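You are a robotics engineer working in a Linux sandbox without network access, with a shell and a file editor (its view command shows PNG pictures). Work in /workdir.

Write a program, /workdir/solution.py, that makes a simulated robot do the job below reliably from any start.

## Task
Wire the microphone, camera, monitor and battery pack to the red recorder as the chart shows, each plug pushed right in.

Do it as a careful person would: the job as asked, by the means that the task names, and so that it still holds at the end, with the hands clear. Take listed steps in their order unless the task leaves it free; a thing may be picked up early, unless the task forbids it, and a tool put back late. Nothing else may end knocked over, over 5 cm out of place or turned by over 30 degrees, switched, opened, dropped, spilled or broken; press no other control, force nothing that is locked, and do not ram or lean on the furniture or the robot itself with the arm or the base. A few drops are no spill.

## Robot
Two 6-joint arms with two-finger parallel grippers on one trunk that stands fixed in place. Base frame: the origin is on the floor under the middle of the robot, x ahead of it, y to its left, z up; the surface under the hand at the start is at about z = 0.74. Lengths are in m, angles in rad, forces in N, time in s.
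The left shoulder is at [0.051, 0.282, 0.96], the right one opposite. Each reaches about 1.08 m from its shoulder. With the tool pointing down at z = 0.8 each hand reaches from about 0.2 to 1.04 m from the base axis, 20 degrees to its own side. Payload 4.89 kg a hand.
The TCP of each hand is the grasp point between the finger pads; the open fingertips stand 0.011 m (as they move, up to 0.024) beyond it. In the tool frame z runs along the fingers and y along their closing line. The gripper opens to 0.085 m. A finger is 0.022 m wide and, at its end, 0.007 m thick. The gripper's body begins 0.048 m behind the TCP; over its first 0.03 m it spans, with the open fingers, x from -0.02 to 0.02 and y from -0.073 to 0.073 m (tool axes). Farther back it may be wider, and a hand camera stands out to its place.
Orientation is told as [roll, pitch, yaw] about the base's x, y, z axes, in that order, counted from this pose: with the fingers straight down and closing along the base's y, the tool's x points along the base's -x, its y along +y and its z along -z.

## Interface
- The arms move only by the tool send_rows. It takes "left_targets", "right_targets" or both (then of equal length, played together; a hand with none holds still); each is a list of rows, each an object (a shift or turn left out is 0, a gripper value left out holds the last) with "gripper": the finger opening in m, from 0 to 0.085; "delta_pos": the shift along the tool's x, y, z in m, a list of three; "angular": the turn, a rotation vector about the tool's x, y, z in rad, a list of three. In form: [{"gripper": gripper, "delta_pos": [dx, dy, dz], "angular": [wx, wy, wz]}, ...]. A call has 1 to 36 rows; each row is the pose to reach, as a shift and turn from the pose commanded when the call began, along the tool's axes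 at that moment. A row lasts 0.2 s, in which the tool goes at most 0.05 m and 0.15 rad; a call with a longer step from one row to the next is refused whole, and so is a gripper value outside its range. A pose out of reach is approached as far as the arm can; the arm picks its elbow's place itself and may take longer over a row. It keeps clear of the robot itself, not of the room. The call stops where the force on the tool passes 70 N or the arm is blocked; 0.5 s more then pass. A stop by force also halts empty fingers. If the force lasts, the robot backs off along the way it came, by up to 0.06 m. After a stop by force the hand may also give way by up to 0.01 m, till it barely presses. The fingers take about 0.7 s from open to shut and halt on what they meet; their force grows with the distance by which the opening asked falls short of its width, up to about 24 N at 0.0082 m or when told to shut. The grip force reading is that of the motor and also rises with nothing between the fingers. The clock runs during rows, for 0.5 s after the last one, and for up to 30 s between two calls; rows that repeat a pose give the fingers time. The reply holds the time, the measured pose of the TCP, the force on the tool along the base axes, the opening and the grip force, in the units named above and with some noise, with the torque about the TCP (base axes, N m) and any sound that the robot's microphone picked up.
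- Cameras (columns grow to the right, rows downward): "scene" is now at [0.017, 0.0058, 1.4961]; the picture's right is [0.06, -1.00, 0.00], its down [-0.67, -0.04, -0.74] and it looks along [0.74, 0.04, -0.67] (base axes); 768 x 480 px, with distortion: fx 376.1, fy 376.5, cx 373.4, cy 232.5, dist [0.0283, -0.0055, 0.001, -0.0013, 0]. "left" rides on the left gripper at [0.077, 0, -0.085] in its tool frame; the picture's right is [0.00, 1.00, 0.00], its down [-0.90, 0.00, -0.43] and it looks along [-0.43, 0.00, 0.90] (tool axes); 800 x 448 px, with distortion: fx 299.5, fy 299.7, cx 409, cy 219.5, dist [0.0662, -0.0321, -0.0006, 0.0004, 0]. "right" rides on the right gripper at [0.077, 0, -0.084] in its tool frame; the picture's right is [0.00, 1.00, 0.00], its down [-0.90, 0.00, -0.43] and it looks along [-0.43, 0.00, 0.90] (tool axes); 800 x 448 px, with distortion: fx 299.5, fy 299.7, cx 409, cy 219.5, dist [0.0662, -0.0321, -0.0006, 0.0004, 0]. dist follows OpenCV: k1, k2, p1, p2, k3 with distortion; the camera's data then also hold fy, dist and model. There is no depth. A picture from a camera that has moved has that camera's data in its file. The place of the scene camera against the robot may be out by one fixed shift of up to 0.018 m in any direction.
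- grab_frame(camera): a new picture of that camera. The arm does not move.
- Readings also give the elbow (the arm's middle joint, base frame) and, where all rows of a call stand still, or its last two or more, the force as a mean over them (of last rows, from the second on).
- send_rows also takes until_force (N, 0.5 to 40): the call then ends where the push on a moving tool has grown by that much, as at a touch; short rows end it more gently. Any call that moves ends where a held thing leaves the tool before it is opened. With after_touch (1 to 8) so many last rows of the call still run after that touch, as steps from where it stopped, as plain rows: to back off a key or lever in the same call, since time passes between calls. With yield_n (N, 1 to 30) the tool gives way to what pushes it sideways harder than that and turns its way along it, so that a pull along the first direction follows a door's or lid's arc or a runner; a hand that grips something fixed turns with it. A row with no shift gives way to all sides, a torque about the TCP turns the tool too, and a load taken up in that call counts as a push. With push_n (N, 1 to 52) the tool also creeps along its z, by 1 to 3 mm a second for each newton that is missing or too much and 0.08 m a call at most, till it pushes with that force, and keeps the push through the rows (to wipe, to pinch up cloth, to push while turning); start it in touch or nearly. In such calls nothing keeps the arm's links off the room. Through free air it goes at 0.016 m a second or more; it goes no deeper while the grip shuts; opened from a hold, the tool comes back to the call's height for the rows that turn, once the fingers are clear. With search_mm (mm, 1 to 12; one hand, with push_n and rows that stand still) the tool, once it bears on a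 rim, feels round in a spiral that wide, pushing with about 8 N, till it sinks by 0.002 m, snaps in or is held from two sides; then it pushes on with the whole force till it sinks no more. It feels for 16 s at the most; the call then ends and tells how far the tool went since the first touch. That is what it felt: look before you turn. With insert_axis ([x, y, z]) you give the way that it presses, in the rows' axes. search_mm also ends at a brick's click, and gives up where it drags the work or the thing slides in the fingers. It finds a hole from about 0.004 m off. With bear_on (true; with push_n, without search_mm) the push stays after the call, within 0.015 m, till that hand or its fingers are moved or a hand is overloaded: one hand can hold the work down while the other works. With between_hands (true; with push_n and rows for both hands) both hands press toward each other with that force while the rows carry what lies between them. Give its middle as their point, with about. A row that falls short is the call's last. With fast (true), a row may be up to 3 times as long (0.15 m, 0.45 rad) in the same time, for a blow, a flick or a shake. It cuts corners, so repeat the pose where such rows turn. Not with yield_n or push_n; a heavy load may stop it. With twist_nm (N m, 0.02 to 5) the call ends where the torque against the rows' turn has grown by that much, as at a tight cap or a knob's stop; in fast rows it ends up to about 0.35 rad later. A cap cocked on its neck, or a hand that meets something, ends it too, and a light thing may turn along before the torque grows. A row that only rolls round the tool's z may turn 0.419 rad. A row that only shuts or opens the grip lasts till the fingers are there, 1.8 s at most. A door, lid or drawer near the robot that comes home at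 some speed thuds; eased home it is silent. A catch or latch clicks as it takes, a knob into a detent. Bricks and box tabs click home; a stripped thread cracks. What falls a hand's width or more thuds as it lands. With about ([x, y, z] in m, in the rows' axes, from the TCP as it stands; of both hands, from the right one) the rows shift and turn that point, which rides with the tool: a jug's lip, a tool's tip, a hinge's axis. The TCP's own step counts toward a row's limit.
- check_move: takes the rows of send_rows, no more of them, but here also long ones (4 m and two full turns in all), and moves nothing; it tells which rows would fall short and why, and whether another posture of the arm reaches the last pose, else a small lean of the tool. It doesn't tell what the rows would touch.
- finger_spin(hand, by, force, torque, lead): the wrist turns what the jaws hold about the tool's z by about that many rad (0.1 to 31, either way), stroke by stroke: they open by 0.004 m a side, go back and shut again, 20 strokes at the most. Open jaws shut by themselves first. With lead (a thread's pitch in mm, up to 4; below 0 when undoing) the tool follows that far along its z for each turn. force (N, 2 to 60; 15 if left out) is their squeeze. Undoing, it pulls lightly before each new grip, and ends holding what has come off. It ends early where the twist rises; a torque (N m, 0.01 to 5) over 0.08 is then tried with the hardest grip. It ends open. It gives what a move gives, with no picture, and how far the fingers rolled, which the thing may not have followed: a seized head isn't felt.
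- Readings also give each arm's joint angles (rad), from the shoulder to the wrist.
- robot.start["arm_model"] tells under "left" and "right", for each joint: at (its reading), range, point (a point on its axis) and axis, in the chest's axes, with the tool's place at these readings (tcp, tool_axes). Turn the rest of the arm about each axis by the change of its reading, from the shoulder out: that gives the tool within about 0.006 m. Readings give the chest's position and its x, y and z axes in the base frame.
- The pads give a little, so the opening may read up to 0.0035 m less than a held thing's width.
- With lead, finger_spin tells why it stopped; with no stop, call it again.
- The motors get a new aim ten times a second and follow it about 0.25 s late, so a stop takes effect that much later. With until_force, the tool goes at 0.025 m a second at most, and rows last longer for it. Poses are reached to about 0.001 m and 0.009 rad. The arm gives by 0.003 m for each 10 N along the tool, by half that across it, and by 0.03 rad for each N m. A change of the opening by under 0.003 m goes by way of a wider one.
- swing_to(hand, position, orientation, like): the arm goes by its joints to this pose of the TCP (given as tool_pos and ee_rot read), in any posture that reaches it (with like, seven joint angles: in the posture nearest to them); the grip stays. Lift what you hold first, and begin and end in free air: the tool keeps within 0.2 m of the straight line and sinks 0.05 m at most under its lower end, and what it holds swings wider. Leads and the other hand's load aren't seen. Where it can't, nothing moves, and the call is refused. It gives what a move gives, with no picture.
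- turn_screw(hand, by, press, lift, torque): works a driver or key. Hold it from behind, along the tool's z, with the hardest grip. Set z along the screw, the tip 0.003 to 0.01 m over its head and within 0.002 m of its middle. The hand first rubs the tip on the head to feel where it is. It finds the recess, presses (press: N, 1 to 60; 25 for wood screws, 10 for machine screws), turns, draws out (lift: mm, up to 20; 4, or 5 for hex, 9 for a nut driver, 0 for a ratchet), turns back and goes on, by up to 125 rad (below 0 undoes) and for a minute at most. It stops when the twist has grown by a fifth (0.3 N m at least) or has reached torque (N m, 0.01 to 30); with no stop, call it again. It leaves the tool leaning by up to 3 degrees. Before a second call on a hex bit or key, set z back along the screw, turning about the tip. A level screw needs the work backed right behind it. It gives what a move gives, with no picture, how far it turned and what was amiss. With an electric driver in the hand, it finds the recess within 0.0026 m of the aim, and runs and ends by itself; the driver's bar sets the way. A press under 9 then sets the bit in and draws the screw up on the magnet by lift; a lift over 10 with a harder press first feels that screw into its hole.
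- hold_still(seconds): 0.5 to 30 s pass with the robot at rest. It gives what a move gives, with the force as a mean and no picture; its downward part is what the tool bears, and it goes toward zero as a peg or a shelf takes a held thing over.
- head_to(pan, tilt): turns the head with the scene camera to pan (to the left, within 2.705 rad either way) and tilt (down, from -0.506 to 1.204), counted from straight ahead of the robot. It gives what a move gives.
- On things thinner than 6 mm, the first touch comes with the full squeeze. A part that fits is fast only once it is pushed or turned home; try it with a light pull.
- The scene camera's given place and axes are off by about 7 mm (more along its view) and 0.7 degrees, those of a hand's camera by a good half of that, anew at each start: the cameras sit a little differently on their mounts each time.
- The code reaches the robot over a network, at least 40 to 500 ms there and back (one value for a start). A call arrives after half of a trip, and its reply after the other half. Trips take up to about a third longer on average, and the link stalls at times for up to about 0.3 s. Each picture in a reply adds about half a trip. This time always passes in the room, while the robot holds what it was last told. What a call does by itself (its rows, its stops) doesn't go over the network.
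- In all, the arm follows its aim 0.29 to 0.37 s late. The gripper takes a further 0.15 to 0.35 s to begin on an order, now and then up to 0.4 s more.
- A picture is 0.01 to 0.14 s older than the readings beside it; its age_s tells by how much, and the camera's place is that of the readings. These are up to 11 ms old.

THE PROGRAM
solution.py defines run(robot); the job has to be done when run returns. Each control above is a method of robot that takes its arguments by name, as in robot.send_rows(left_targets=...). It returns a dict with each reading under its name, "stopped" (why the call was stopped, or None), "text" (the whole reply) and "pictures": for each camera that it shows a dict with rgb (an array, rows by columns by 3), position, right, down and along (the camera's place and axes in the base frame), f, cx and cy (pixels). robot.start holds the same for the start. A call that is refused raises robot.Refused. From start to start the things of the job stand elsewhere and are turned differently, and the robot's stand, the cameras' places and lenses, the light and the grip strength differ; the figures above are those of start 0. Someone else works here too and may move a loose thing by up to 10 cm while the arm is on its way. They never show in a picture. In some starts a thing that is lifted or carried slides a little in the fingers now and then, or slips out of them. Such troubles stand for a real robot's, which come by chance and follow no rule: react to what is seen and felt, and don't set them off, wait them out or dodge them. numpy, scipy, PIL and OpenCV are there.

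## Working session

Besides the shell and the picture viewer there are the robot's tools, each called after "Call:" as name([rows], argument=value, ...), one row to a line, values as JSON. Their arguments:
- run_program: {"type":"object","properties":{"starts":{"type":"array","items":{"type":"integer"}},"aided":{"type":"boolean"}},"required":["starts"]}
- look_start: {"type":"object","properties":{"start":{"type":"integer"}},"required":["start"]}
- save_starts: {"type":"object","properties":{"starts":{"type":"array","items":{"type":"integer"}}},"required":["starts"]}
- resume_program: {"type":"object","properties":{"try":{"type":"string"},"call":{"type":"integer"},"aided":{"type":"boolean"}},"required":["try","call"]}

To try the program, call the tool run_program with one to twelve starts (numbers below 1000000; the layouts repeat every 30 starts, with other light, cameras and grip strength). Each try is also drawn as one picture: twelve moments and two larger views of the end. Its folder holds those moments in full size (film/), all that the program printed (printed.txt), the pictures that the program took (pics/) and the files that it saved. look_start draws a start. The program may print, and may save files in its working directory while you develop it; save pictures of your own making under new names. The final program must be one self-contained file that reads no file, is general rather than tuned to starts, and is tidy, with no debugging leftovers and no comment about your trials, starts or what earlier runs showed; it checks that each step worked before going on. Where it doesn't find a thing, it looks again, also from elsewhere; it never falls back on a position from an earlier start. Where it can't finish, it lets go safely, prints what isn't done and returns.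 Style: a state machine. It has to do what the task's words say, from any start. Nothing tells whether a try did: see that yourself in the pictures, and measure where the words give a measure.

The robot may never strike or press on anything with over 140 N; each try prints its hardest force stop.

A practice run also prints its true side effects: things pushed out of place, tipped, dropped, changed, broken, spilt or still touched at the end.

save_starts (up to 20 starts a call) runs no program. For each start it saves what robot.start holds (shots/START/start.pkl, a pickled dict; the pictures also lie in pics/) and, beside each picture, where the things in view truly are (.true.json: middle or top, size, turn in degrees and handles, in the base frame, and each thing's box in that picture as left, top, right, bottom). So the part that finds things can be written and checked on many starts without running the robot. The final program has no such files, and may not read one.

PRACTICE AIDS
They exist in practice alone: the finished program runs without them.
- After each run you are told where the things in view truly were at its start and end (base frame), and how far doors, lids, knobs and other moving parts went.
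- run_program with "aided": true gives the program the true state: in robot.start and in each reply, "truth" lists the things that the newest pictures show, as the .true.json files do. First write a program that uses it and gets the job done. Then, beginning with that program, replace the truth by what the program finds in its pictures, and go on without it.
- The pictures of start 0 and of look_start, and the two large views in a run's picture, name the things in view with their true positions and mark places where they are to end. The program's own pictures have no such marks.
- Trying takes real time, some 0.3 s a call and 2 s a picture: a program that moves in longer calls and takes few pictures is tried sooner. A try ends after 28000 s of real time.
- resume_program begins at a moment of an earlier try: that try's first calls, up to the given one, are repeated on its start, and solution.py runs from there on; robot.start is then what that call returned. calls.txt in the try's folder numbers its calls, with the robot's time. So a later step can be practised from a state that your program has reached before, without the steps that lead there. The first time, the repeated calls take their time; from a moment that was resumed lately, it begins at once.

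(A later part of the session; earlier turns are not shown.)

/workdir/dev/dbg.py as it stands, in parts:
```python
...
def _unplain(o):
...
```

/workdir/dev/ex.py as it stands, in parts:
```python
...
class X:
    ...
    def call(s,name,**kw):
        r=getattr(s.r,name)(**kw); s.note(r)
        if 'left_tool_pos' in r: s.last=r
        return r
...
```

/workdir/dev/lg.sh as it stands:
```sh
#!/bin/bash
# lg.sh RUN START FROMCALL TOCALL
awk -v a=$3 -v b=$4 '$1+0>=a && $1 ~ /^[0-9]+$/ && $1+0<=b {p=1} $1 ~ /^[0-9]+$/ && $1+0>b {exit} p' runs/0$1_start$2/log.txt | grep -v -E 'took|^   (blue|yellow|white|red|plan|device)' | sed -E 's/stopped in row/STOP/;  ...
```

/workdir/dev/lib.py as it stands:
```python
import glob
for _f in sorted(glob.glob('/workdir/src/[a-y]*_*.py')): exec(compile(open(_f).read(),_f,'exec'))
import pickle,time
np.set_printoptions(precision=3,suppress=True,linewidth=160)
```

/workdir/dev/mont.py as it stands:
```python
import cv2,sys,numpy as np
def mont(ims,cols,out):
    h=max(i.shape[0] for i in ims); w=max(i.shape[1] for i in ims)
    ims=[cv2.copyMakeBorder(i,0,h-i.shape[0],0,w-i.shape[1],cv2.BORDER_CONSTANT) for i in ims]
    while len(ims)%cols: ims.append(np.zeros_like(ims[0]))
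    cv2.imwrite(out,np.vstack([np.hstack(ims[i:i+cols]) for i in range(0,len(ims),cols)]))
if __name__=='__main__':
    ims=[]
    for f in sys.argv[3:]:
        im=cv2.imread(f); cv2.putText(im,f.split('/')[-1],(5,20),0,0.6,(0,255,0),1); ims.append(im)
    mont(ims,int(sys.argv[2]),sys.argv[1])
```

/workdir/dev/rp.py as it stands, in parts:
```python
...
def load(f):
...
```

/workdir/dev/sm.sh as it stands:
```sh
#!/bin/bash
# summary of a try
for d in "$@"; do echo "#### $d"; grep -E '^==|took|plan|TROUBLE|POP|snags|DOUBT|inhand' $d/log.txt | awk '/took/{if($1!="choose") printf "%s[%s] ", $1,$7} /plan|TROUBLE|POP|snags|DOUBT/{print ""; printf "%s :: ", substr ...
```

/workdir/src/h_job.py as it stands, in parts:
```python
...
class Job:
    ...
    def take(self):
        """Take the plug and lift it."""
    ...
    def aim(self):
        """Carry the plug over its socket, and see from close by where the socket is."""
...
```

```bash
cd /workdir; cat dev/tv.py; ls runs/025_start77 | tr '\n' ' '; dev/sm.sh runs/025_start77 runs/025_start89 runs/025_start66 runs/025_start69 | cut -c1-260; cat dev/xbase.py | head -40
```

```text
# top views of saved states: python3 dev/tv.py RUN:START:N ...
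exec(open('dev/lib.py').read()); exec(open('dev/rp.py').read())
ims=[]
for arg in sys.argv[1:]:
    r,s,*ns=arg.split(':')
    for n in ns:
        f=glob.glob(f'runs/{int(r):03d}_start{s}/{int(n):03d}_*.pkl')[0]; b,a,V=load(f); sc=a['scene']; room=sc.room; k=0.0014
        c=room.chart.p; plane=Pose(np.array([c[0]+0.06,c[1]+0.45,TABLE+0.004]),np.array([[0,-1,0],[-1,0,0],[0,0,-1.]]).T); shape=(int(0.9/k),int(0.48/k))
        plane=Pose(np.array([c[0]-0.42,c[1]+0.45,TABLE+0.004]),turn(UP,-np.pi/2))
        best=np.zeros(shape[::-1]); out=np.zeros((*shape[::-1],3),np.uint8)
        for v in V:
            laid,w=v.on_plane(bgr(v),plane,k,shape); w=cv2.blur(w,(15,15))*(w>0); out[w>best]=laid[w>best]; best=np.maximum(best,w)
        out=np.ascontiguousarray(out[::-1])
        px=lambda p:(int(plane.local(p)[0]/k),shape[1]-int(plane.local(p)[1]/k))
        for col,B in dict(red=(0,0,255),blue=(255,80,0),yellow=(0,255,255),white=(255,255,255)).items():
            for p in sc.loose.get(col,[]): cv2.arrowedLine(out,px(p.p-0.015*p.R[:,2]),px(p.p+0.03*p.R[:,2]),(0,255,0),1,tipLength=.2)
        ims.append(txt(out,f'{s} {f.split("/")[-1][:-4]}'))
mont(ims,2,'view/a.png')
001_survey.pkl 002_choose.pkl 003_take_caught.pkl 004_lead_round.pkl 005_recover.pkl 006_survey.pkl 007_choose.pkl 008_take_caught.pkl 009_let_go.pkl 010_survey.pkl 011_look.pkl 012_choose.pkl 013_take.pkl 014_aim.pkl 015_let_go.pkl 016_look.pkl 017_choose.pkl 018_take.pkl 019_aim.pkl 020_let_go.pkl 021_look.pkl 022_choose.pkl 023_take.pkl 024_let_go.pkl 025_look.pkl calls.txt film film.png log.txt pics printed.txt solution.py #### runs/025_start77

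 snags [('red', 'chart', 'left', True)] :: survey[1] 
 plan left red ('shift', ([-100. , -150. , -0.1]), ([0.7, 0.7, 0. ])) cost 6.2/6.2 pitch 100 roll -12 plug [1012.6 199.7 746.6] [0.02 1. 0. ] w 0.013 :: take_caught[3] lead_round[4] hold_thing[4] 
TROUBLE a move was refused: row 1 steps farther than a row can; nothing moved :: draw_out[4] recover[5] 
 snags [('red', 'chart', 'right', False)] :: survey[6] 
 plan right red ('shift', ([-19.9, -30.1, -4.9]), ([ 0.7, -0.7, 0. ])) cost 2.9/2.9 pitch 80 roll -6 plug [ 933.2 -163.3 751.4] [-0.76 -0.54 -0.36] w 0.013 :: take_caught[8] hold_thing[8] draw_out[8] lay_down[8] let_go[9] survey[10] look[11] 
 plan left blue blue plug in camera OUT cost 3.5/16.5 pitch 65 roll 0 plug [869.8 146.6 746.5] [ 0.02 1. -0. ] w 0.021 :: take[13] inhand err [ 0.2 -0.3 1. ] mouth moved [-0.9 0.1 0. ] aim[14] insert[14] let_go[15] look[16] 
 plan right blue blue plug in recorder CAMERA cost 8.6/11.4 pitch 45 roll 0 plug [ 811. -157.3 793.4] [ 0.17 -0.98 -0.01] w 0.021 :: take[18] inhand err [-1.4 0.3 1.2] mouth moved [0. 0.2 0. ] aim[19] insert[19] let_go[20] look[21] 
 plan left yellow ('shift', ([-40. , -90. , -0.1]), ([0.4, 0.9, 0. ])) cost 2.9/32.1 pitch 80 roll -6 plug [939.4 193.8 746.6] [0.04 1. 0. ] w 0.021 :: take[23] lay_down[23] let_go[24] look[25] 
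#### runs/025_start89

 snags [('blue', 'recorder', 'right', False), ('red', 'chart', 'right', False)] :: survey[1] 
 plan right blue ('shift', ([-80. , 30. , -0.4]), ([ 0.8, -0.6, 0. ])) cost 0.2/0.2 pitch 90 roll 0 plug [ 732.8 -177.6 746.9] [-0.08 -1. 0.02] w 0.021 :: take_caught[3] hold_thing[3] draw_out[3] lay_down[3] let_go[4] 
 snags [('white', 'recorder', 'right', False), ('red', 'chart', 'right', False)] :: survey[5] 
 plan right white ('shift', ([-60.4, 60. , 0. ]), ([ 0.1, -1. , 0. ])) cost 8.0/8.0 pitch 110 roll -6 plug [ 845.6 -242.9 746.5] [ 0.13 -0.99 0. ] w 0. :: take_caught[7] hold_thing[7] draw_out[7] lay_down[7] let_go[8] 
 snags [('red', 'chart', 'right', False)] :: survey[9] 
 plan right red ('shift', ([-160.5, 119.9, -0.2]), ([-0.2, -1. , 0. ])) cost 7.6/7.6 pitch 60 roll 6 plug [ 991.8 -336.9 746.7] [ 0.17 -0.99 0.01] w 0.0 :: take_caught[11] hold_thing[11] draw_out[11] lay_down[11] let_go[12] survey[13] 
 plan right blue blue plug in recorder CAMERA cost 1.0/4.8 pitch 55 roll 0 plug [ 626.6 -104.6 751.6] [-0.29 -0.96 0.04] w 0.021 :: take[15] 
TROUBLE the recorder has moved :: inhand err [ 0.1 -0.2 1.3] mouth moved [-23.4 -4.2 0. ] aim[16] recover[17] look[18] 
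 plan left blue blue plug in recorder CAMERA cost 0.1/6.1 pitch 45 roll 0 plug [638.2 -97.9 757.7] [-0.31 -0.73 -0.61] w 0.021 :: take[20] inhand err [ 0.3 -0.6 0.1] mouth moved [ 1.5 -0.8 0. ] aim[21] insert[21] let_go[22] look[23] 
 plan left blue ('shift', ([20. , 90. , -2.7]), ([0.2, 1. , 0. ])) cost 5.1/23.0 pitch 100 roll 6 plug [833.8 78.2 749.2] [0.18 0.97 0.13] w 0.021 :: take[25] lay_down[25] let_go[26] look[27] 
 plan left blue blue plug in camera OUT cost 2.2/3.5 pitch 45 roll 0 plug [854.8 170.3 747.7] [ 0.09 0.99 -0.06] w 0.021 :: take[29] inhand err [0.8 0.3 0.2] mouth moved [-0.8 -0.1 0. ] aim[30] insert[30] let_go[31] look[32] 
 plan left yellow yellow plug in recorder SCREEN cost 4.0/12.4 pitch 35 roll -7 plug [890.1 243. 746.5] [ 0.01 1. -0. ] w 0.021 :: take[34] inhand err [-0.1 -0.7 -0.5] mouth moved [0.2 0.1 0. ] aim[35] insert[35] let_go[36] look[37] 
#### runs/025_start66

 snags [('blue', 'recorder', 'right', False), ('red', 'chart', 'left', True)] :: survey[1] 
 plan right blue ('shift', ([ 0.4, -0.1, -0.6]), ([ 0.4, -0.9, 0. ])) cost 0.0/0.0 pitch 90 roll 0 plug [ 685.9 -320.5 747.1] [-0.22 -0.98 0.04] w 0.021 :: take_caught[3] hold_thing[3] draw_out[3] lay_down[3] let_go[4] 
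 snags [('red', 'chart', 'left', True)] :: survey[5] 
 plan left red ('shift', ([-161.4, -30.1, 0. ]), ([-0.1, 1. , 0. ])) cost 1.8/1.8 pitch 90 roll -6 plug [943.8 152.6 746.5] [-0.08 1. 0. ] w 0.013 :: take_caught[7] lead_round[8] hold_thing[8] draw_out[8] lay_down[8] let_go[9] survey[10] 
 plan right blue blue plug in recorder CAMERA cost 0.0/3.2 pitch 45 roll 0 plug [ 687.4 -325.1 752.5] [ 0.23 -0.89 -0.39] w 0.021 :: take[12] inhand err [ 0.4 -0.5 -0.5] mouth moved [ 1.9 -0.7 0. ] aim[13] insert[13] let_go[14] look[15] 
 plan right blue ('shift', ([ 20. , -180. , -42.9]), ([ 1. , -0.1, 0. ])) cost 11.6/29.1 pitch 96 roll 0 plug [747. -85.7 789.4] [0.24 0.97 0.09] w 0.006 :: take[17] lay_down[17] let_go[18] look[19] 
 plan right blue blue plug in camera OUT cost 30.8/40.7 pitch 55 roll 0 plug [ 879. -177.5 765.4] [ 0.15 -0.99 0.01] w 0.013 :: 
TROUBLE the blue plug is not in the fingers :: take[21] recover[22] look[23] 
 plan left yellow ('shift', ([-140. , -30. , -0.2]), ([0., 1., 0.])) cost 1.5/50.6 pitch 80 roll 0 plug [889. 142.1 746.7] [0.01 1. 0.01] w 0.021 :: take[25] lay_down[25] let_go[26] look[27] 
 plan right yellow yellow plug in recorder SCREEN cost 1.9/33.2 pitch 35 roll 0 plug [748. 112.2 747. ] [-0.16 0.99 0.03] w 0.021 :: take[29] inhand err [-0.7 -0.2 -0.6] mouth moved [ 1. -1.5 0. ] aim[30] insert[30] let_go[31] look[32] 
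#### runs/025_start69

 snags [('red', 'chart', 'left', True)] :: survey[1] 
 plan left red ('shift', ([-161.2, -90.1, 0. ]), ([-0.4, 0.9, 0. ])) cost 1.7/1.7 pitch 90 roll 0 plug [941.1 250.3 746.5] [-0.07 1. 0. ] w 0.013 :: take_caught[3] lead_round[4] hold_thing[4] 
TROUBLE the red lead is still caught :: draw_out[4] recover[5] 
 snags [('red', 'chart', 'right', False)] :: survey[6] 
 plan right red ('shift', ([-39.7, 59.9, -0.1]), ([-0.1, -1. , 0. ])) cost 0.4/0.4 pitch 90 roll 0 plug [ 916.5 -134.6 746.6] [-0.42 -0.91 0. ] w 0.013 :: take_caught[8] hold_thing[8] draw_out[8] lay_down[8] let_go[9] survey[10] 
 plan left blue blue plug in camera OUT cost 8.4/19.4 pitch 45 roll 7 plug [821.2 254.8 746.5] [ 0. 1. -0.] w 0.021 :: take[12] inhand err [-0.1 1.2 3.4] mouth moved [0.4 0.7 0. ] aim[13] insert[13] let_go[14] look[15] 
 plan left blue blue plug in recorder CAMERA cost 8.4/21.1 pitch 55 roll -7 plug [815.4 -88.8 748. ] [ 0.09 -0.99 0.09] w 0.021 :: take[17] inhand err [-1.4 -0.4 0.2] mouth moved [0.4 0.2 0. ] aim[18] 
TROUBLE the blue plug in recorder CAMERA did not go in :: insert[18] recover[19] look[20] 
 plan left blue blue plug in recorder CAMERA cost 5.0/13.4 pitch 35 roll 0 plug [817.7 -84.5 751.7] [-0.2 -0.93 -0.31] w 0.021 :: take[22] inhand err [0.2 0.7 1.2] mouth moved [0.6 0.1 0. ] aim[23] insert[23] let_go[24] look[25] 
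 plan left yellow yellow plug in recorder SCREEN cost 9.6/26.2 pitch 35 roll 7 plug [885. 243.1 746.5] [0.02 1. 0. ] w 0.021 :: 
TROUBLE the fingers met something on their way to the plug :: take[27] recover[28] look[29] 
 plan left yellow ('shift', ([-120. , -60. , -0.1]), ([-0.3, 0.9, 0. ])) cost 3.3/30.7 pitch 70 roll 6 plug [884.7 243.1 746.6] [0.02 1. 0.01] w 0.021 :: take[31] lay_down[31] let_go[32] look[33] 
 plan right yellow yellow plug in recorder SCREEN cost 2.3/14.6 pitch 45 roll -7 plug [761.1 191.2 746.5] [-0.58 0.81 -0. ] w 0.021 :: take[35] inhand err [-0.2 0.1 0.9] mouth moved [0.1 0.3 0. ] aim[36] insert[36] let_go[37] look[38] 
import pickle,time
np.set_printoptions(precision=3,suppress=True,linewidth=160)
def layout_of(robot):
    k=np.r_[robot.start['left_tool_pos'],robot.start['right_tool_pos']]
    return min(TRUTH,key=lambda s:np.linalg.norm(k-TRUTH[s]['key']))
def true_plug(t,name):
    x,y,z,yaw=t[name]; a=np.array([-np.sin(np.radians(yaw)),np.cos(np.radians(yaw)),0])*(1 if name[-1]=='L' else -1)
    kind=LEADS[name[:-1]]
    return Pose(np.array([x,y,max(z,0.7465)])-a*(kind.tip-RELIEF)/2,frame(a,UP))
def true_boxes(t):
    B=[]
    for n in SOLIDS:
        if n in t: B+=device_boxes(n,on_table(t[n][0],t[n][1],np.radians(t[n][2])))
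    c=t['chart']; chart=on_table(c[0],c[1],np.radians(c[2])); O=Pose(np.zeros(3),np.eye(3))
    room=[box(O,(c[0]+0.19,-1,0),(2,1,2)),box(O,(0,-2,0),(2,c[1]-0.57,2)),box(O,(c[0]-0.05,c[1]+0.46,0),(2,2,1.01)),box(O,(c[0]-0.36,c[1]+0.46,0),(2,2,0.78))]
    return B,chart_boxes(chart),room,box(O,(c[0]-0.37,-1,0),(2,2,TABLE)),chart
def xgrasps(plug,kind,pitches,yaws,rolls,flips=(0,1)):
    g=np.array(list(itertools.product(pitches,yaws,rolls,flips)),float); a=np.radians(g)
    R=plug.R@turn(AHEAD,a[:,1])@turn(UP,a[:,2])@turn(LEFT,-a[:,0])@turn(UP,g[:,3]*np.pi)
    op=kind.width+0.014
    F=plug.p+np.outer(0.003*np.cos(a[:,0]),plug.R[:,2]); F[:,2]=TABLE+0.001+0.011*np.abs(R[:,2,0])+(op/2+0.007)*np.abs(R[:,2,1])
    return Pose(F-FINGERTIP*R[...,2],R),g,op
class XA(Arms):
    def snap(s,cam,name):
        r=s.robot.grab_frame(camera=cam); pickle.dump((r,s.reading),open(f'{name}.pkl','wb')); return r
    def go(s,h,goal,tool,obs,opening=None,tether=None,**kw):
        path=find_route(h,s.pose(h),goal,tool,obs,tether)
        if path is None: print('NO ROUTE',h,goal.p); raise Trouble('no route')
        st=s.follow({h:path},opening,**kw)
        if st: print('STOP',h,st)
    def other(s,h):
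        c,r,_=arm_balls(OTHER[h],stack([s.pose(OTHER[h])]),hand_balls(s.opening(OTHER[h]))); return np.column_stack([c[0],r])
```

View /workdir/runs/025_start77/film.png

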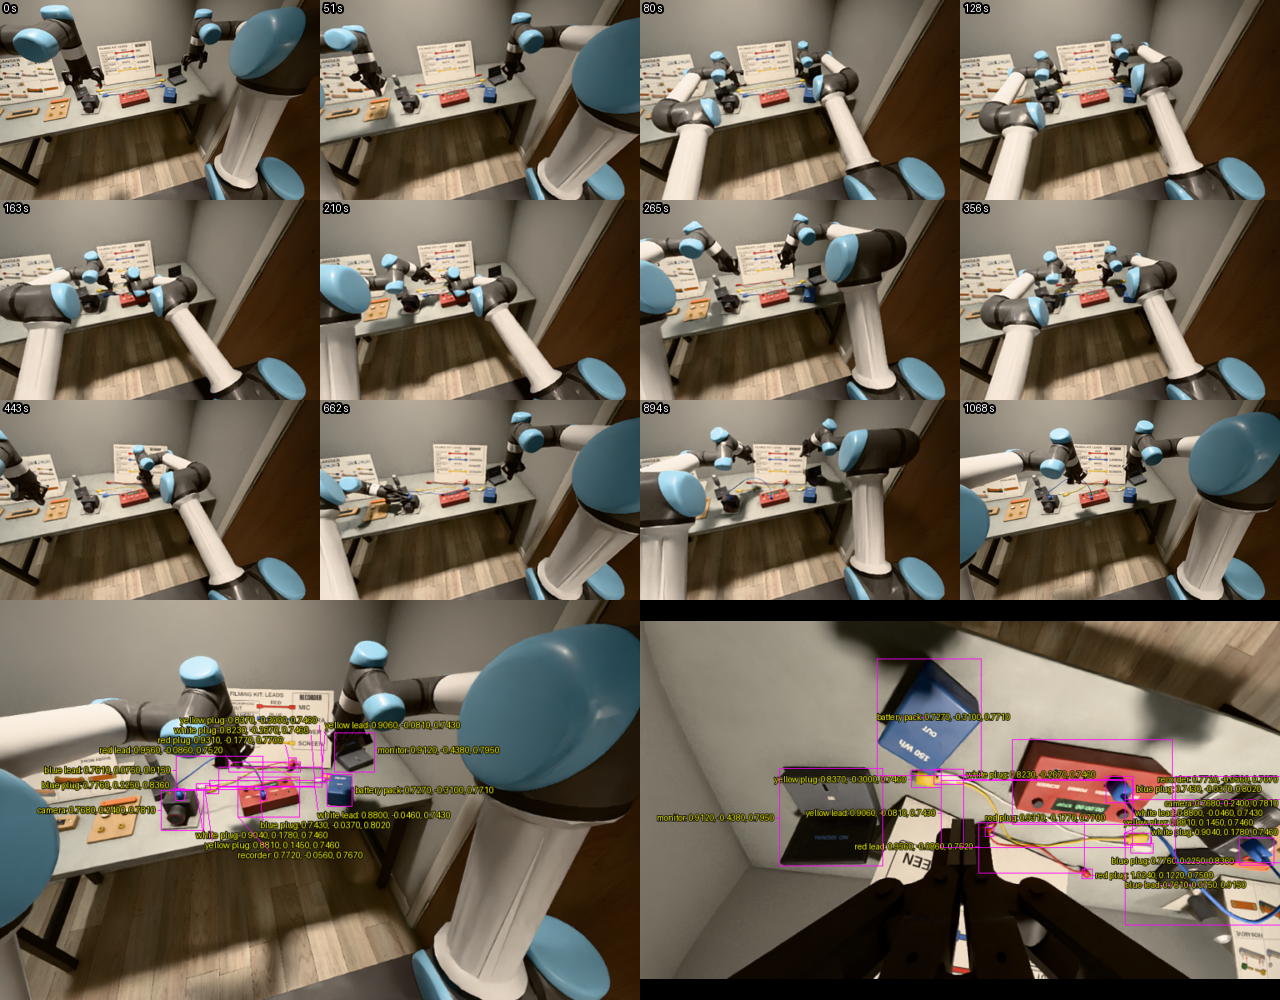

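```bash
cd /workdir; python3 dev/tv.py 25:77:1:6:10 25:69:1:6:10; dev/lg.sh 25 77 25 130 | head -130
```

```text
25 l n1 until=3 p[1007 203 767] F[-0 -0 0] T0.03 w184 STOP 1: 
26 l n1 p[1007 203 768] F[0 -0 1] T0.06 w133 
27 l n1 p[1007 203 768] F[0 0 -0] T0.04 w133 
== lead_round (call 27)
28 r n16 p[1006 -317 801] F[-0 0 -0] T0.02 w242 
30 r n2 p[1010 -317 788] F[-0 -0 0] T0.03 w242 
31 r n2 p[1010 -317 787] F[0 0 0] T0.03 w242 
32 r n2 until=5 p[1014 -318 767] F[0 -0 0] T0.04 w242 
33 r n1 p[1014 -318 767] F[0. 0. 0] T0.02 w181 
34 r n1 until=3 p[1014 -318 766] F[0 0 1] T0.06 w181 STOP 1: 
35 r n1 p[1014 -318 767] F[-0 0. 3] T0.07 w133 
36 l n1 until=3 p[1007 179. 769.] F[-0 0 0] T0.04 w133 STOP 1: 
37 r n13 p[977 -308 770] F[1 -0 3] T0.15 w133 
38 r n19 p[961 -292 767.] F[0 -2 5] T0.08 w133 
39 r n14 p[956 -262. 767] F[-0 -5 5] T0.14 w133 
40 r n8 p[959 -228 767] F[-1 -10 5] T0.40 w133 
41 r n4 p[960 -182 772] F[-0 -2 -1.] T0.09 w133 
42 r n4 p[959 -135 779] F[-0 -2 -2] T0.07 w133 
43 r n12 p[960 -177. 777] F[0 0 0] T0.01 w133 
44 r n12 p[960 -219 774] F[-1 0 0] T0.05 w133 
45 r n13 p[961. -266 770] F[0 1. 1] T0.05 w133 
46 r n1 p[961 -266 770] F[-0 -0 0.] T0.05 w230 
47 r n4 p[955 -265 830] F[0 0. 0] T0.02 w230 
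== hold_thing (call 47)
48 r n15 p[979 -64 838] F[-0 -0 -0] T0.01 w000 
49 r n2 until=4 p[966 -45. 814] F[0 -0 0] T0.05 w000 
50 r n2 until=6 p[998 -38 789] F[-1 0 -0] T0.01 w000 STOP 2: 
== draw_out (call 50)
51 l n2 p[1006 203 769] F[0 -0 0] T0.03 w133 
52 l n7 p[977 187 770] F[1 1 -0] T0.08 w133 
53 l n7 p[962 179 783] F[2 0 -2] T0.11 w133 
54 l n5 p[943. 159 784] F[5 2 -2] T0.23 w128 
55 l n5 p[920 137 787] F[4 2 -2] T0.14 w132 
56 l n3 p[901 107 795.] F[5 1 -2.] T0.20 w132 
57 l n3 p[880 79 803] F[4 1 -2] T0.22 w132 
58 l n5 p[853 47 823] F[-1 0 -0] T0.03 w132 
59 l n5 p[829 18 840] F[0 -0 -0] T0.02 w132 
60 l n13 p[788 -3 848] F[0 0 -0] T0.05 w132 
61 l n13 p[757 -21. 852] F[7 0 -2] T0.20 w132 
62 l n12 p[756 -21 853] F[5 0. -3.] T0.18 w132 
63 l n24 p[756 -21 853] F[4 0 -2] T0.16 w132 
64 l n36 p[756 -21 853] F[3 0 -2] T0.18 w132 
65 l n8 p[756 -21 853] F[3 0 -1] T0.12 w132 
66 l n16 p[756 -21 853] F[3 0 -1] T0.12 w132 
67 l n23 p[756 -21 853] F[2 0 -2] T0.09 w132 
68 l n31 p[756. -21 853] F[2 -0 -1] T0.08 w132 
69 l n19 p[756. -21 853] F[2 0 -1.] T0.12 w132 
TROUBLE a move was refused: row 1 steps farther than a row can; nothing moved
== recover (call 70)
71 l n5 until=6 p[829 66. 912] F[1 0 -0] T0.04 w132 
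72 l n12 p[1006 203 789] F[-0 0 0] T0.01 w132 
73 l n1 until=4 p[1007 203 772] F[-0 -0 1] T0.06 w132 STOP 1: 
74 l n1 p[1007 203 772] F[0 0 0] T0.04 w228 
75 r n4 p[952 -45 827.] F[0. -0 -0] T0.06 w000 
76 r n3 until=6 p[973 -67 867] F[0 -0 -0] T0.04 w000 
77 r n13 p[814 -287 1012] F[-0 0 0.] T0.04 w000 
78 l n4 p[995 213 829] F[-0 0 0] T0.02 w228 
79 l n11 p[813 153 1010] F[-0 0. -0] T0.01 w228 
== survey (call 79)
80 l n6 p[680 280 1019] F[-0 0. -0] T0.04 w000 
83 l n12 p[780 200 998] F[0 -0 0] T0.04 w000 
86 l n12 p[799 139 1000] F[1. 0 -0] T0.05 w000 
89 l n9 p[869 240 1001] F[0 -0 0] T0.07 w000 
92 l n8 p[820 319 1000] F[0 -0 -0] T0.02 w000 
95 l n10 p[659 320 999] F[-0 -0 0] T0.04 w000 
 snags [('red', 'chart', 'right', False)]
== choose (call 97)
== take_caught (call 97)
98 l n6 p[579 359 1030.] F[-0 -0 0] T0.04 w000 
99 r n24 p[927 -174 803] F[0 0 0.] T0.01 w220 
101 r n2 p[929 -171. 790] F[-1 -0 -0] T0.03 w220 
102 r n2 until=5 p[931 -167 771] F[0. 0. 0] T0.05 w220 
103 r n1 p[931 -167 771] F[-0 -0 -0] T0.04 w135 
104 r n1 p[931 -167 772] F[-0 -0 -0] T0.02 w135 
== hold_thing (call 104)
105 l n16 p[999. 88 828] F[0. 0 0.] T0.03 w000 
106 l n2 until=6 p[1010 78 803] F[0. 0. 0] T0.03 w000 STOP 2: 
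== draw_out (call 106)
107 r n1 p[931 -167. 772] F[0 0 0] T0.02 w128 
108 r n4 p[944 -211 771] F[-0 1 0] T0.05 w128 
109 r n4 p[960 -254 770] F[0 1 -0] T0.06 w128 
110 r n4 p[974 -301 769] F[-0 1 0] T0.09 w128 
111 r n3 p[959 -296 782] F[0 1 0] T0.08 w128 
112 r n3 p[940 -274 785] F[0. -0 0] T0.05 w128 
113 r n3 p[920 -251 787] F[-0 -0 -1] T0.04 w128 
114 r n3 p[901 -222 794] F[1. 0. -0] T0.05 w128 
115 r n3 p[882 -191. 803.] F[1 -0 -1] T0.07 w128 
116 r n4 p[858 -155 818] F[0 -1 -1] T0.09 w128 
117 r n4 p[835 -120. 838] F[1 -0 -2] T0.09 w128 
118 r n10 p[802 -98 846] F[0 0 -2] T0.08 w128 
119 r n12 p[801 -98 846] F[1 0 -2.] T0.09 w128 
120 r n3 p[796 -98 847] F[2 -1 -2] T0.09 w128 
121 r n6 p[793 -97 847] F[1 1. -2] T0.05 w128 
122 r n8 p[787 -97 848] F[1 0 -3] T0.08 w128 
123 r n10 p[782 -96 849] F[1 0 -2] T0.06 w128 
124 r n3 p[775 -97 848] F[1 -1 -2.] T0.10 w128 
125 r n6 p[770 -96 850.] F[1 0. -2] T0.06 w128 
126 r n8 p[763 -96. 850] F[2. -1 -2] T0.12 w128 
127 r n11 p[757 -96 850] F[4 -2 -2] T0.10 w128 
128 r n13 p[751 -96 851] F[3 -1. -2] T0.08 w128 
129 r n16 p[744 -95 852] F[3 -1 -2] T0.07 w128 
130 l n4 p[988 98 856] F[0 -0 0] T0.03 w000 
```

View /workdir/view/a.png

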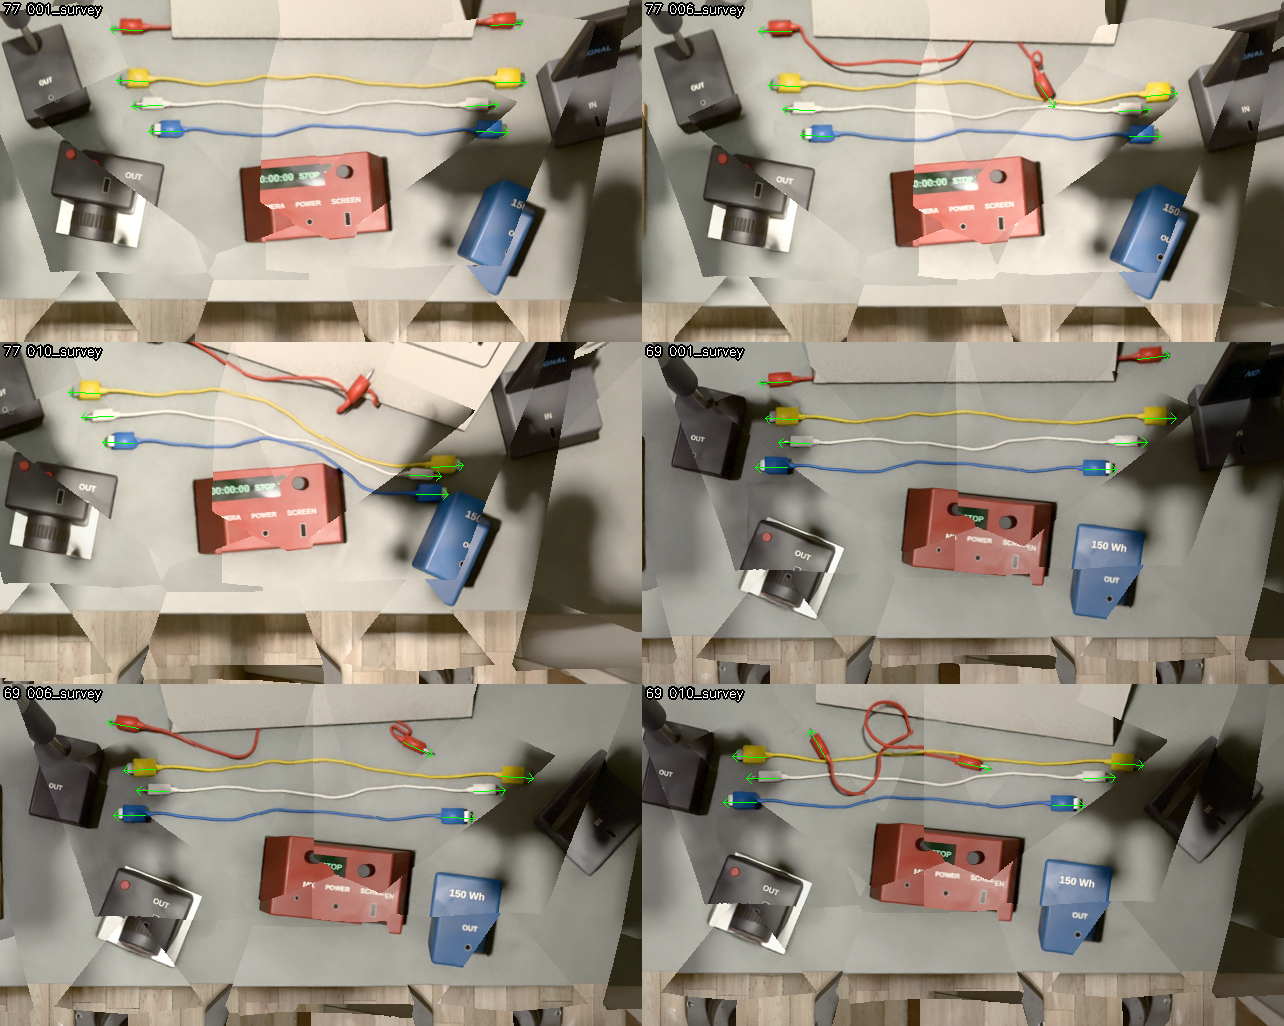

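```bash
cd /workdir; dev/sm.sh runs/025_start67 runs/025_start68 | cut -c1-230; ls runs/025_start67/*look* runs/025_start67/*survey* | sed 's/.*\///' | tr '\n' ' '
```

```text
#### runs/025_start67
survey[1] 
 plan right blue blue plug in recorder CAMERA cost 5.3/8.8 pitch 65 roll 7 plug [ 920.4 -347.7 747. ] [ 0.01 -1. 0.03] w 0.021 :: take[3] inhand err [ 0.1 -0.2 1.7] mouth moved [-0.5 2.3 0. ] aim[4] insert[4] let_go[5] look[6] 
 plan left blue ('shift', ([-160. , 120. , -1.7]), ([ 0.9, -0.4, 0. ])) cost 7.5/38.8 pitch 90 roll -12 plug [915.2 55.4 748.2] [ 0.95 0.3 -0.09] w 0.0 :: take[8] lay_down[8] let_go[9] look[10] 
 plan right blue blue plug in camera OUT cost 1.2/5.6 pitch 35 roll 0 plug [758.4 169.5 750.7] [ 0.94 -0.3 -0.13] w 0.021 :: take[12] inhand err [-0. -0.3 -1. ] mouth moved [-0.1 1.8 0. ] aim[13] insert[13] let_go[14] look[15] 
 plan left yellow ('shift', ([-100. , -210. , -0.6]), ([0.4, 0.9, 0. ])) cost 11.0/45.6 pitch 120 roll -6 plug [1002.1 143. 747.1] [0.08 1. 0.02] w 0.0 :: take[17] lay_down[17] let_go[18] look[19] 
 plan right yellow ('shift', ([20. , 0. , -1.8]), ([0.1, 1. , 0. ])) cost 7.2/26.6 pitch 60 roll 12 plug [896.7 -67. 748.3] [0.42 0.91 0.07] w 0.021 :: take[21] lay_down[21] let_go[22] look[23] 
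 plan right yellow ('shift', ([ 60. , -210. , -2.5]), ([-0.1, 1. , 0. ])) cost 4.4/32.7 pitch 90 roll 0 plug [865.4 -3.3 749. ] [-0.08 0.99 0.12] w 0. :: take[25] lay_down[25] let_go[26] look[27] 
 plan right yellow ('shift', ([20., 0., -4.]), ([-0.3, 1. , 0. ])) cost 8.5/27.9 pitch 93 roll 0 plug [ 890.1 -222.4 750.5] [-0.57 0.82 0.02] w 0.006 :: take[29] lay_down[29] let_go[30] look[31] 
 plan right yellow ('shift', ([ -0. , 180. , -0.6]), ([-0.2, 1. , 0. ])) cost 8.7/31.5 pitch 85 roll 0 plug [ 892.5 -228.3 747.1] [-0.56 0.83 0.03] w 0. :: take[33] lay_down[33] let_go[34] look[35] 
#### runs/025_start68

 snags [('blue', 'battery', 'right', False)] :: survey[1] 
 plan right blue ('shift', ([-80., 0., -0.]), ([ 0.7, -0.7, 0. ])) cost 0.4/0.4 pitch 90 roll 0 plug [ 825.5 -389.9 746.5] [-0.24 -0.97 -0. ] w 0.021 :: take_caught[3] hold_thing[3] draw_out[3] lay_down[3] let_go[4] survey[5] 
 plan right blue blue plug in recorder CAMERA cost 0.3/5.3 pitch 45 roll 0 plug [ 743.8 -387.3 749.2] [ 0.41 -0.9 -0.15] w 0.021 :: take[7] inhand err [ 1.7 -0.2 0.4] mouth moved [-0.6 0.2 0. ] aim[8] insert[8] let_go[9] look[10] 
 plan left blue ('shift', ([ -0. , 210. , -0.4]), ([0.2, 1. , 0. ])) cost 2.3/22.9 pitch 80 roll 0 plug [909.4 -27.7 746.9] [ 0.91 -0.41 0.03] w 0.021 :: take[12] lay_down[12] let_go[13] look[14] 
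 plan left blue blue plug in camera OUT cost 2.5/4.3 pitch 55 roll 0 plug [908.6 181.8 747.1] [0.26 0.97 0.03] w 0.021 :: take[16] inhand err [-0.7 0.3 0.6] mouth moved [-0.1 -0.8 0. ] aim[17] insert[17] let_go[18] look[19] 
 plan left yellow ('shift', ([ -80. , -210. , -0.5]), ([0., 1., 0.])) cost 2.3/30.3 pitch 90 roll -6 plug [976.7 306.5 747. ] [0.01 1. 0.03] w 0.021 :: take[21] lay_down[21] let_go[22] look[23] 
 plan left yellow ('shift', ([ 40. , -60. , -3.3]), ([-0.1, 1. , 0. ])) cost 13.8/30.5 pitch 98 roll 0 plug [835.7 160.5 749.8] [-0.11 0.98 0.14] w 0.006 :: take[25] 
TROUBLE no clear way for the left hand :: lay_down[25] recover[26] look[27] 
 plan right white white plug in battery OUT cost 2.4/34.5 pitch 65 roll 0 plug [ 917.5 -333.1 746.5] [-0.01 -1. 0. ] w 0.013 :: take[29] inhand err [-0.1 0. 0. ] mouth moved [0.4 0.2 0. ] aim[30] insert[30] let_go[31] look[32] 
 plan right yellow ('shift', ([ 80. , -210. , -0.3]), ([-0., 1., 0.])) cost 23.6/64.1 pitch 77 roll 0 plug [832. 159.9 746.8] [-0.05 1. 0.02] w 0.00 :: take[34] 
TROUBLE no clear way for the right hand :: lay_down[34] recover[35] look[36] 
001_survey.pkl 006_look.pkl 010_look.pkl 015_look.pkl 019_look.pkl 023_look.pkl 027_look.pkl 031_look.pkl 035_look.pkl 
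```

```bash
cd /workdir; python3 dev/tv.py 25:67:1:15:19:23 25:68:19:23
```

```text
(no output)
```

View /workdir/view/a.png

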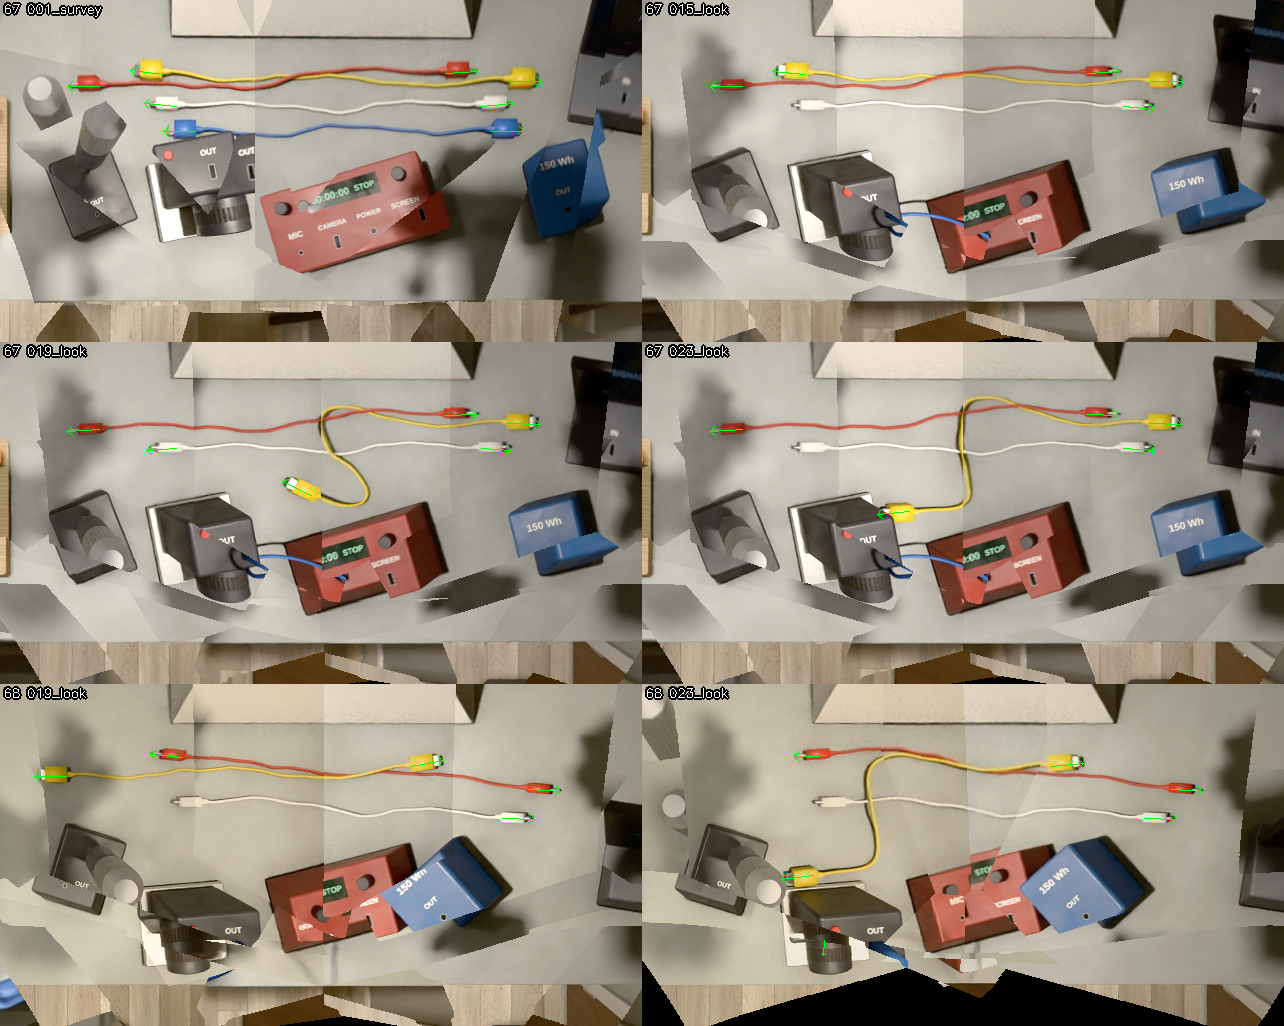

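```bash
cd /workdir; cat > dev/gw.py <<'E'
exec(open('dev/lib.py').read()); exec(open('dev/rp.py').read())
for d in sorted(glob.glob(f'runs/0{sys.argv[1]}_*')):
    L=open(d+'/log.txt').read()
    for m in re.finditer(r'== take(?:_caught)? \(call.*?took .*?file (\d+)\n',L,re.S):
        f=glob.glob(f'{d}/{int(m[1]):03d}_take*.pkl')
        if not f: continue
        D=pickle.load(open(f[0],'rb')); mv=_unplain(D['after'])['move']
        if not mv: continue
        ws=[w for w in re.findall(r' w0\.0(\d+)',m[0])]; y=mv.plug.R.T@mv.grasp.tool.R[:,1]
        e=re.match(r'== aim.*?inhand err (\[.*?\])',L[m.end():],re.S)
        print(d[-2:],m[1],mv.hand[0],mv.colour,'wire' if mv.socket else 'shift',f'pitch {np.degrees(np.arccos(mv.grasp.held.R[2,2])):.0f} yaw {np.degrees(np.arcsin(y[2])):.0f} roll {np.degrees(mv.grasp.roll):.0f} w{mv.grasp.width*1000:.0f}',[k for k,_ in itertools.groupby(ws)][-4:],e[1] if e else '')
E
python3 dev/gw.py 25
```

```text
63 3 l blue wire pitch 55 yaw 0 roll 0 w21 ['000', '301', '210'] [-1.  -0.   1.2]
63 8 r blue shift pitch 100 yaw 0 roll -12 w21 ['260', '224', '258', '223'] 
63 12 r blue wire pitch 45 yaw 0 roll 0 w21 ['000', '300', '211'] [ 0.3 -0.3  1.2]
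63 17 r yellow wire pitch 45 yaw 0 roll 0 w21 ['000', '301', '212'] [0.1 0.  2.1]
63 22 l white wire pitch 65 yaw 0 roll 0 w13 ['000', '220', '127'] [ 0.2 -0.3  0.5]
63 27 r white wire pitch 45 yaw 0 roll -7 w13 ['000', '221', '132'] [-0.5 -0.2  0.8]
63 32 r yellow wire pitch 55 yaw -10 roll -7 w21 ['000', '338', '222'] [ 0.2 -0.9  0.2]
63 37 r red wire pitch 55 yaw -0 roll 0 w13 ['000', '221', '131'] [-0.9 -0.3  0.7]
63 42 l red wire pitch 55 yaw -0 roll -7 w13 ['000', '217', '130'] [-2.   0.5  6. ]
66 3 r blue shift pitch 90 yaw -0 roll 0 w21 ['003', '299', '208'] 
66 7 l red shift pitch 90 yaw -0 roll -6 w13 ['001', '219', '129'] 
66 12 r blue wire pitch 45 yaw 0 roll 0 w21 ['000', '300', '212'] [ 0.4 -0.5 -0.5]
66 17 r blue shift pitch 96 yaw 75 roll 0 w6 ['000', '149', '108', '028'] 
66 21 r blue wire pitch 55 yaw -0 roll 0 w13 ['000', '220', '216', '027'] 
66 25 l yellow shift pitch 80 yaw -0 roll 0 w21 ['000', '297', '211'] 
66 29 r yellow wire pitch 35 yaw -0 roll 0 w21 ['000', '301', '210'] [-0.7 -0.2 -0.6]
67 3 r blue wire pitch 65 yaw -0 roll 7 w21 ['000', '299', '213'] [ 0.1 -0.2  1.7]
67 8 l blue shift pitch 90 yaw -0 roll -12 w21 ['258', '263', '228', '223'] 
67 12 r blue wire pitch 35 yaw -0 roll 0 w21 ['002', '298', '231'] [-0.  -0.3 -1. ]
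67 17 l yellow shift pitch 120 yaw 10 roll -6 w21 ['001', '338', '219'] 
67 21 r yellow shift pitch 60 yaw 0 roll 12 w21 ['257', '222', '253', '221'] 
67 25 r yellow shift pitch 90 yaw -0 roll 0 w21 ['000', '299', '215'] 
67 29 r yellow shift pitch 93 yaw 5 roll 0 w6 ['000', '147', '107', '025'] 
67 33 r yellow shift pitch 85 yaw 11 roll 0 w6 ['000', '147', '108', '026'] 
68 3 r blue shift pitch 90 yaw -0 roll 0 w21 ['000', '299', '212'] 
68 7 r blue wire pitch 45 yaw 0 roll 0 w21 ['000', '298', '213'] [ 1.7 -0.2  0.4]
68 12 l blue shift pitch 80 yaw -0 roll 0 w21 ['001', '300', '205'] 
68 16 l blue wire pitch 55 yaw 0 roll 0 w21 ['001', '300', '209'] [-0.7  0.3  0.6]
68 21 l yellow shift pitch 90 yaw -0 roll -6 w21 ['001', '299', '216'] 
68 25 l yellow shift pitch 98 yaw -48 roll 0 w6 ['001', '148', '109', '032'] 
68 29 r white wire pitch 65 yaw 0 roll 0 w13 ['001', '219', '131'] [-0.1  0.   0. ]
68 34 r yellow shift pitch 77 yaw 16 roll 0 w6 ['112', '110', '030', '029'] 
69 3 l red shift pitch 90 yaw -0 roll 0 w13 ['000', '220', '128'] 
69 8 r red shift pitch 90 yaw -0 roll 0 w13 ['004', '221', '127'] 
69 12 l blue wire pitch 45 yaw 10 roll 7 w21 ['000', '340', '220', '216'] [-0.1  1.2  3.4]
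69 17 l blue wire pitch 55 yaw 0 roll -7 w21 ['000', '297', '219'] [-1.4 -0.4  0.2]
69 22 l blue wire pitch 35 yaw -10 roll 0 w21 ['000', '340', '214'] [0.2 0.7 1.2]
69 27 l yellow wire pitch 35 yaw -10 roll 7 w21 ['000', '341'] 
69 31 l yellow shift pitch 70 yaw 0 roll 6 w21 ['000', '302', '218'] 
69 35 r yellow wire pitch 45 yaw 0 roll -7 w21 ['002', '301', '217'] [-0.2  0.1  0.9]
70 3 r blue wire pitch 45 yaw -10 roll 0 w21 ['000', '342', '212'] [-0.3 -0.6  0.3]
70 8 r blue wire pitch 45 yaw 0 roll 0 w21 ['000', '300', '207'] [ 0.1 -0.1  2.2]
70 14 l blue wire pitch 45 yaw -0 roll 0 w13 ['000', '219', '024'] 
70 18 r blue shift pitch 100 yaw 0 roll 0 w13 ['000', '220', '132'] 
70 22 r blue wire pitch 55 yaw 0 roll 7 w13 ['000', '220', '129'] [-0.1 -1.   0.6]
70 27 l yellow wire pitch 35 yaw -0 roll -7 w21 ['000', '300', '211'] [ 0.8 -0.5  1.4]
70 32 l white shift pitch 110 yaw 0 roll -6 w13 ['000', '217', '134'] 
70 36 l white wire pitch 55 yaw -0 roll -7 w13 ['000', '220', '132'] [ 0.4  0.1 -0.4]
70 41 r white wire pitch 65 yaw 0 roll 0 w13 ['002', '219', '132', '129'] [-1.1 -0.4  0.6]
70 46 r yellow wire pitch 45 yaw -0 roll 0 w21 ['002', '299', '212', '207'] [-0.3  0.  -1.3]
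70 51 r red wire pitch 55 yaw 0 roll 7 w13 ['002', '222', '130'] [ 0.2  0.1 -0.9]
77 3 l red shift pitch 100 yaw -0 roll -12 w13 ['000', '242', '184', '133'] 
77 8 r red shift pitch 80 yaw 0 roll -6 w13 ['000', '220', '135'] 
77 13 l blue wire pitch 65 yaw 0 roll 0 w21 ['001', '301', '209'] [ 0.2 -0.3  1. ]
77 18 r blue wire pitch 45 yaw -10 roll 0 w21 ['000', '342', '211'] [-1.4  0.3  1.2]
77 23 l yellow shift pitch 80 yaw 0 roll -6 w21 ['000', '299', '214'] 
89 3 r blue shift pitch 90 yaw -0 roll 0 w21 ['001', '302', '212'] 
89 7 r white shift pitch 110 yaw 0 roll -6 w13 ['001', '221', '135'] 
89 11 r red shift pitch 60 yaw 0 roll 6 w13 ['001', '217', '135'] 
89 15 r blue wire pitch 55 yaw -0 roll 0 w21 ['001', '302', '217'] [ 0.1 -0.2  1.3]
89 20 l blue wire pitch 45 yaw 0 roll 0 w21 ['001', '302', '213'] [ 0.3 -0.6  0.1]
89 25 l blue shift pitch 100 yaw 0 roll 6 w21 ['001', '301', '210'] 
89 29 l blue wire pitch 45 yaw 0 roll 0 w21 ['001', '300', '204'] [0.8 0.3 0.2]
89 34 l yellow wire pitch 35 yaw 0 roll -7 w21 ['001', '301', '220'] [-0.1 -0.7 -0.5]
```

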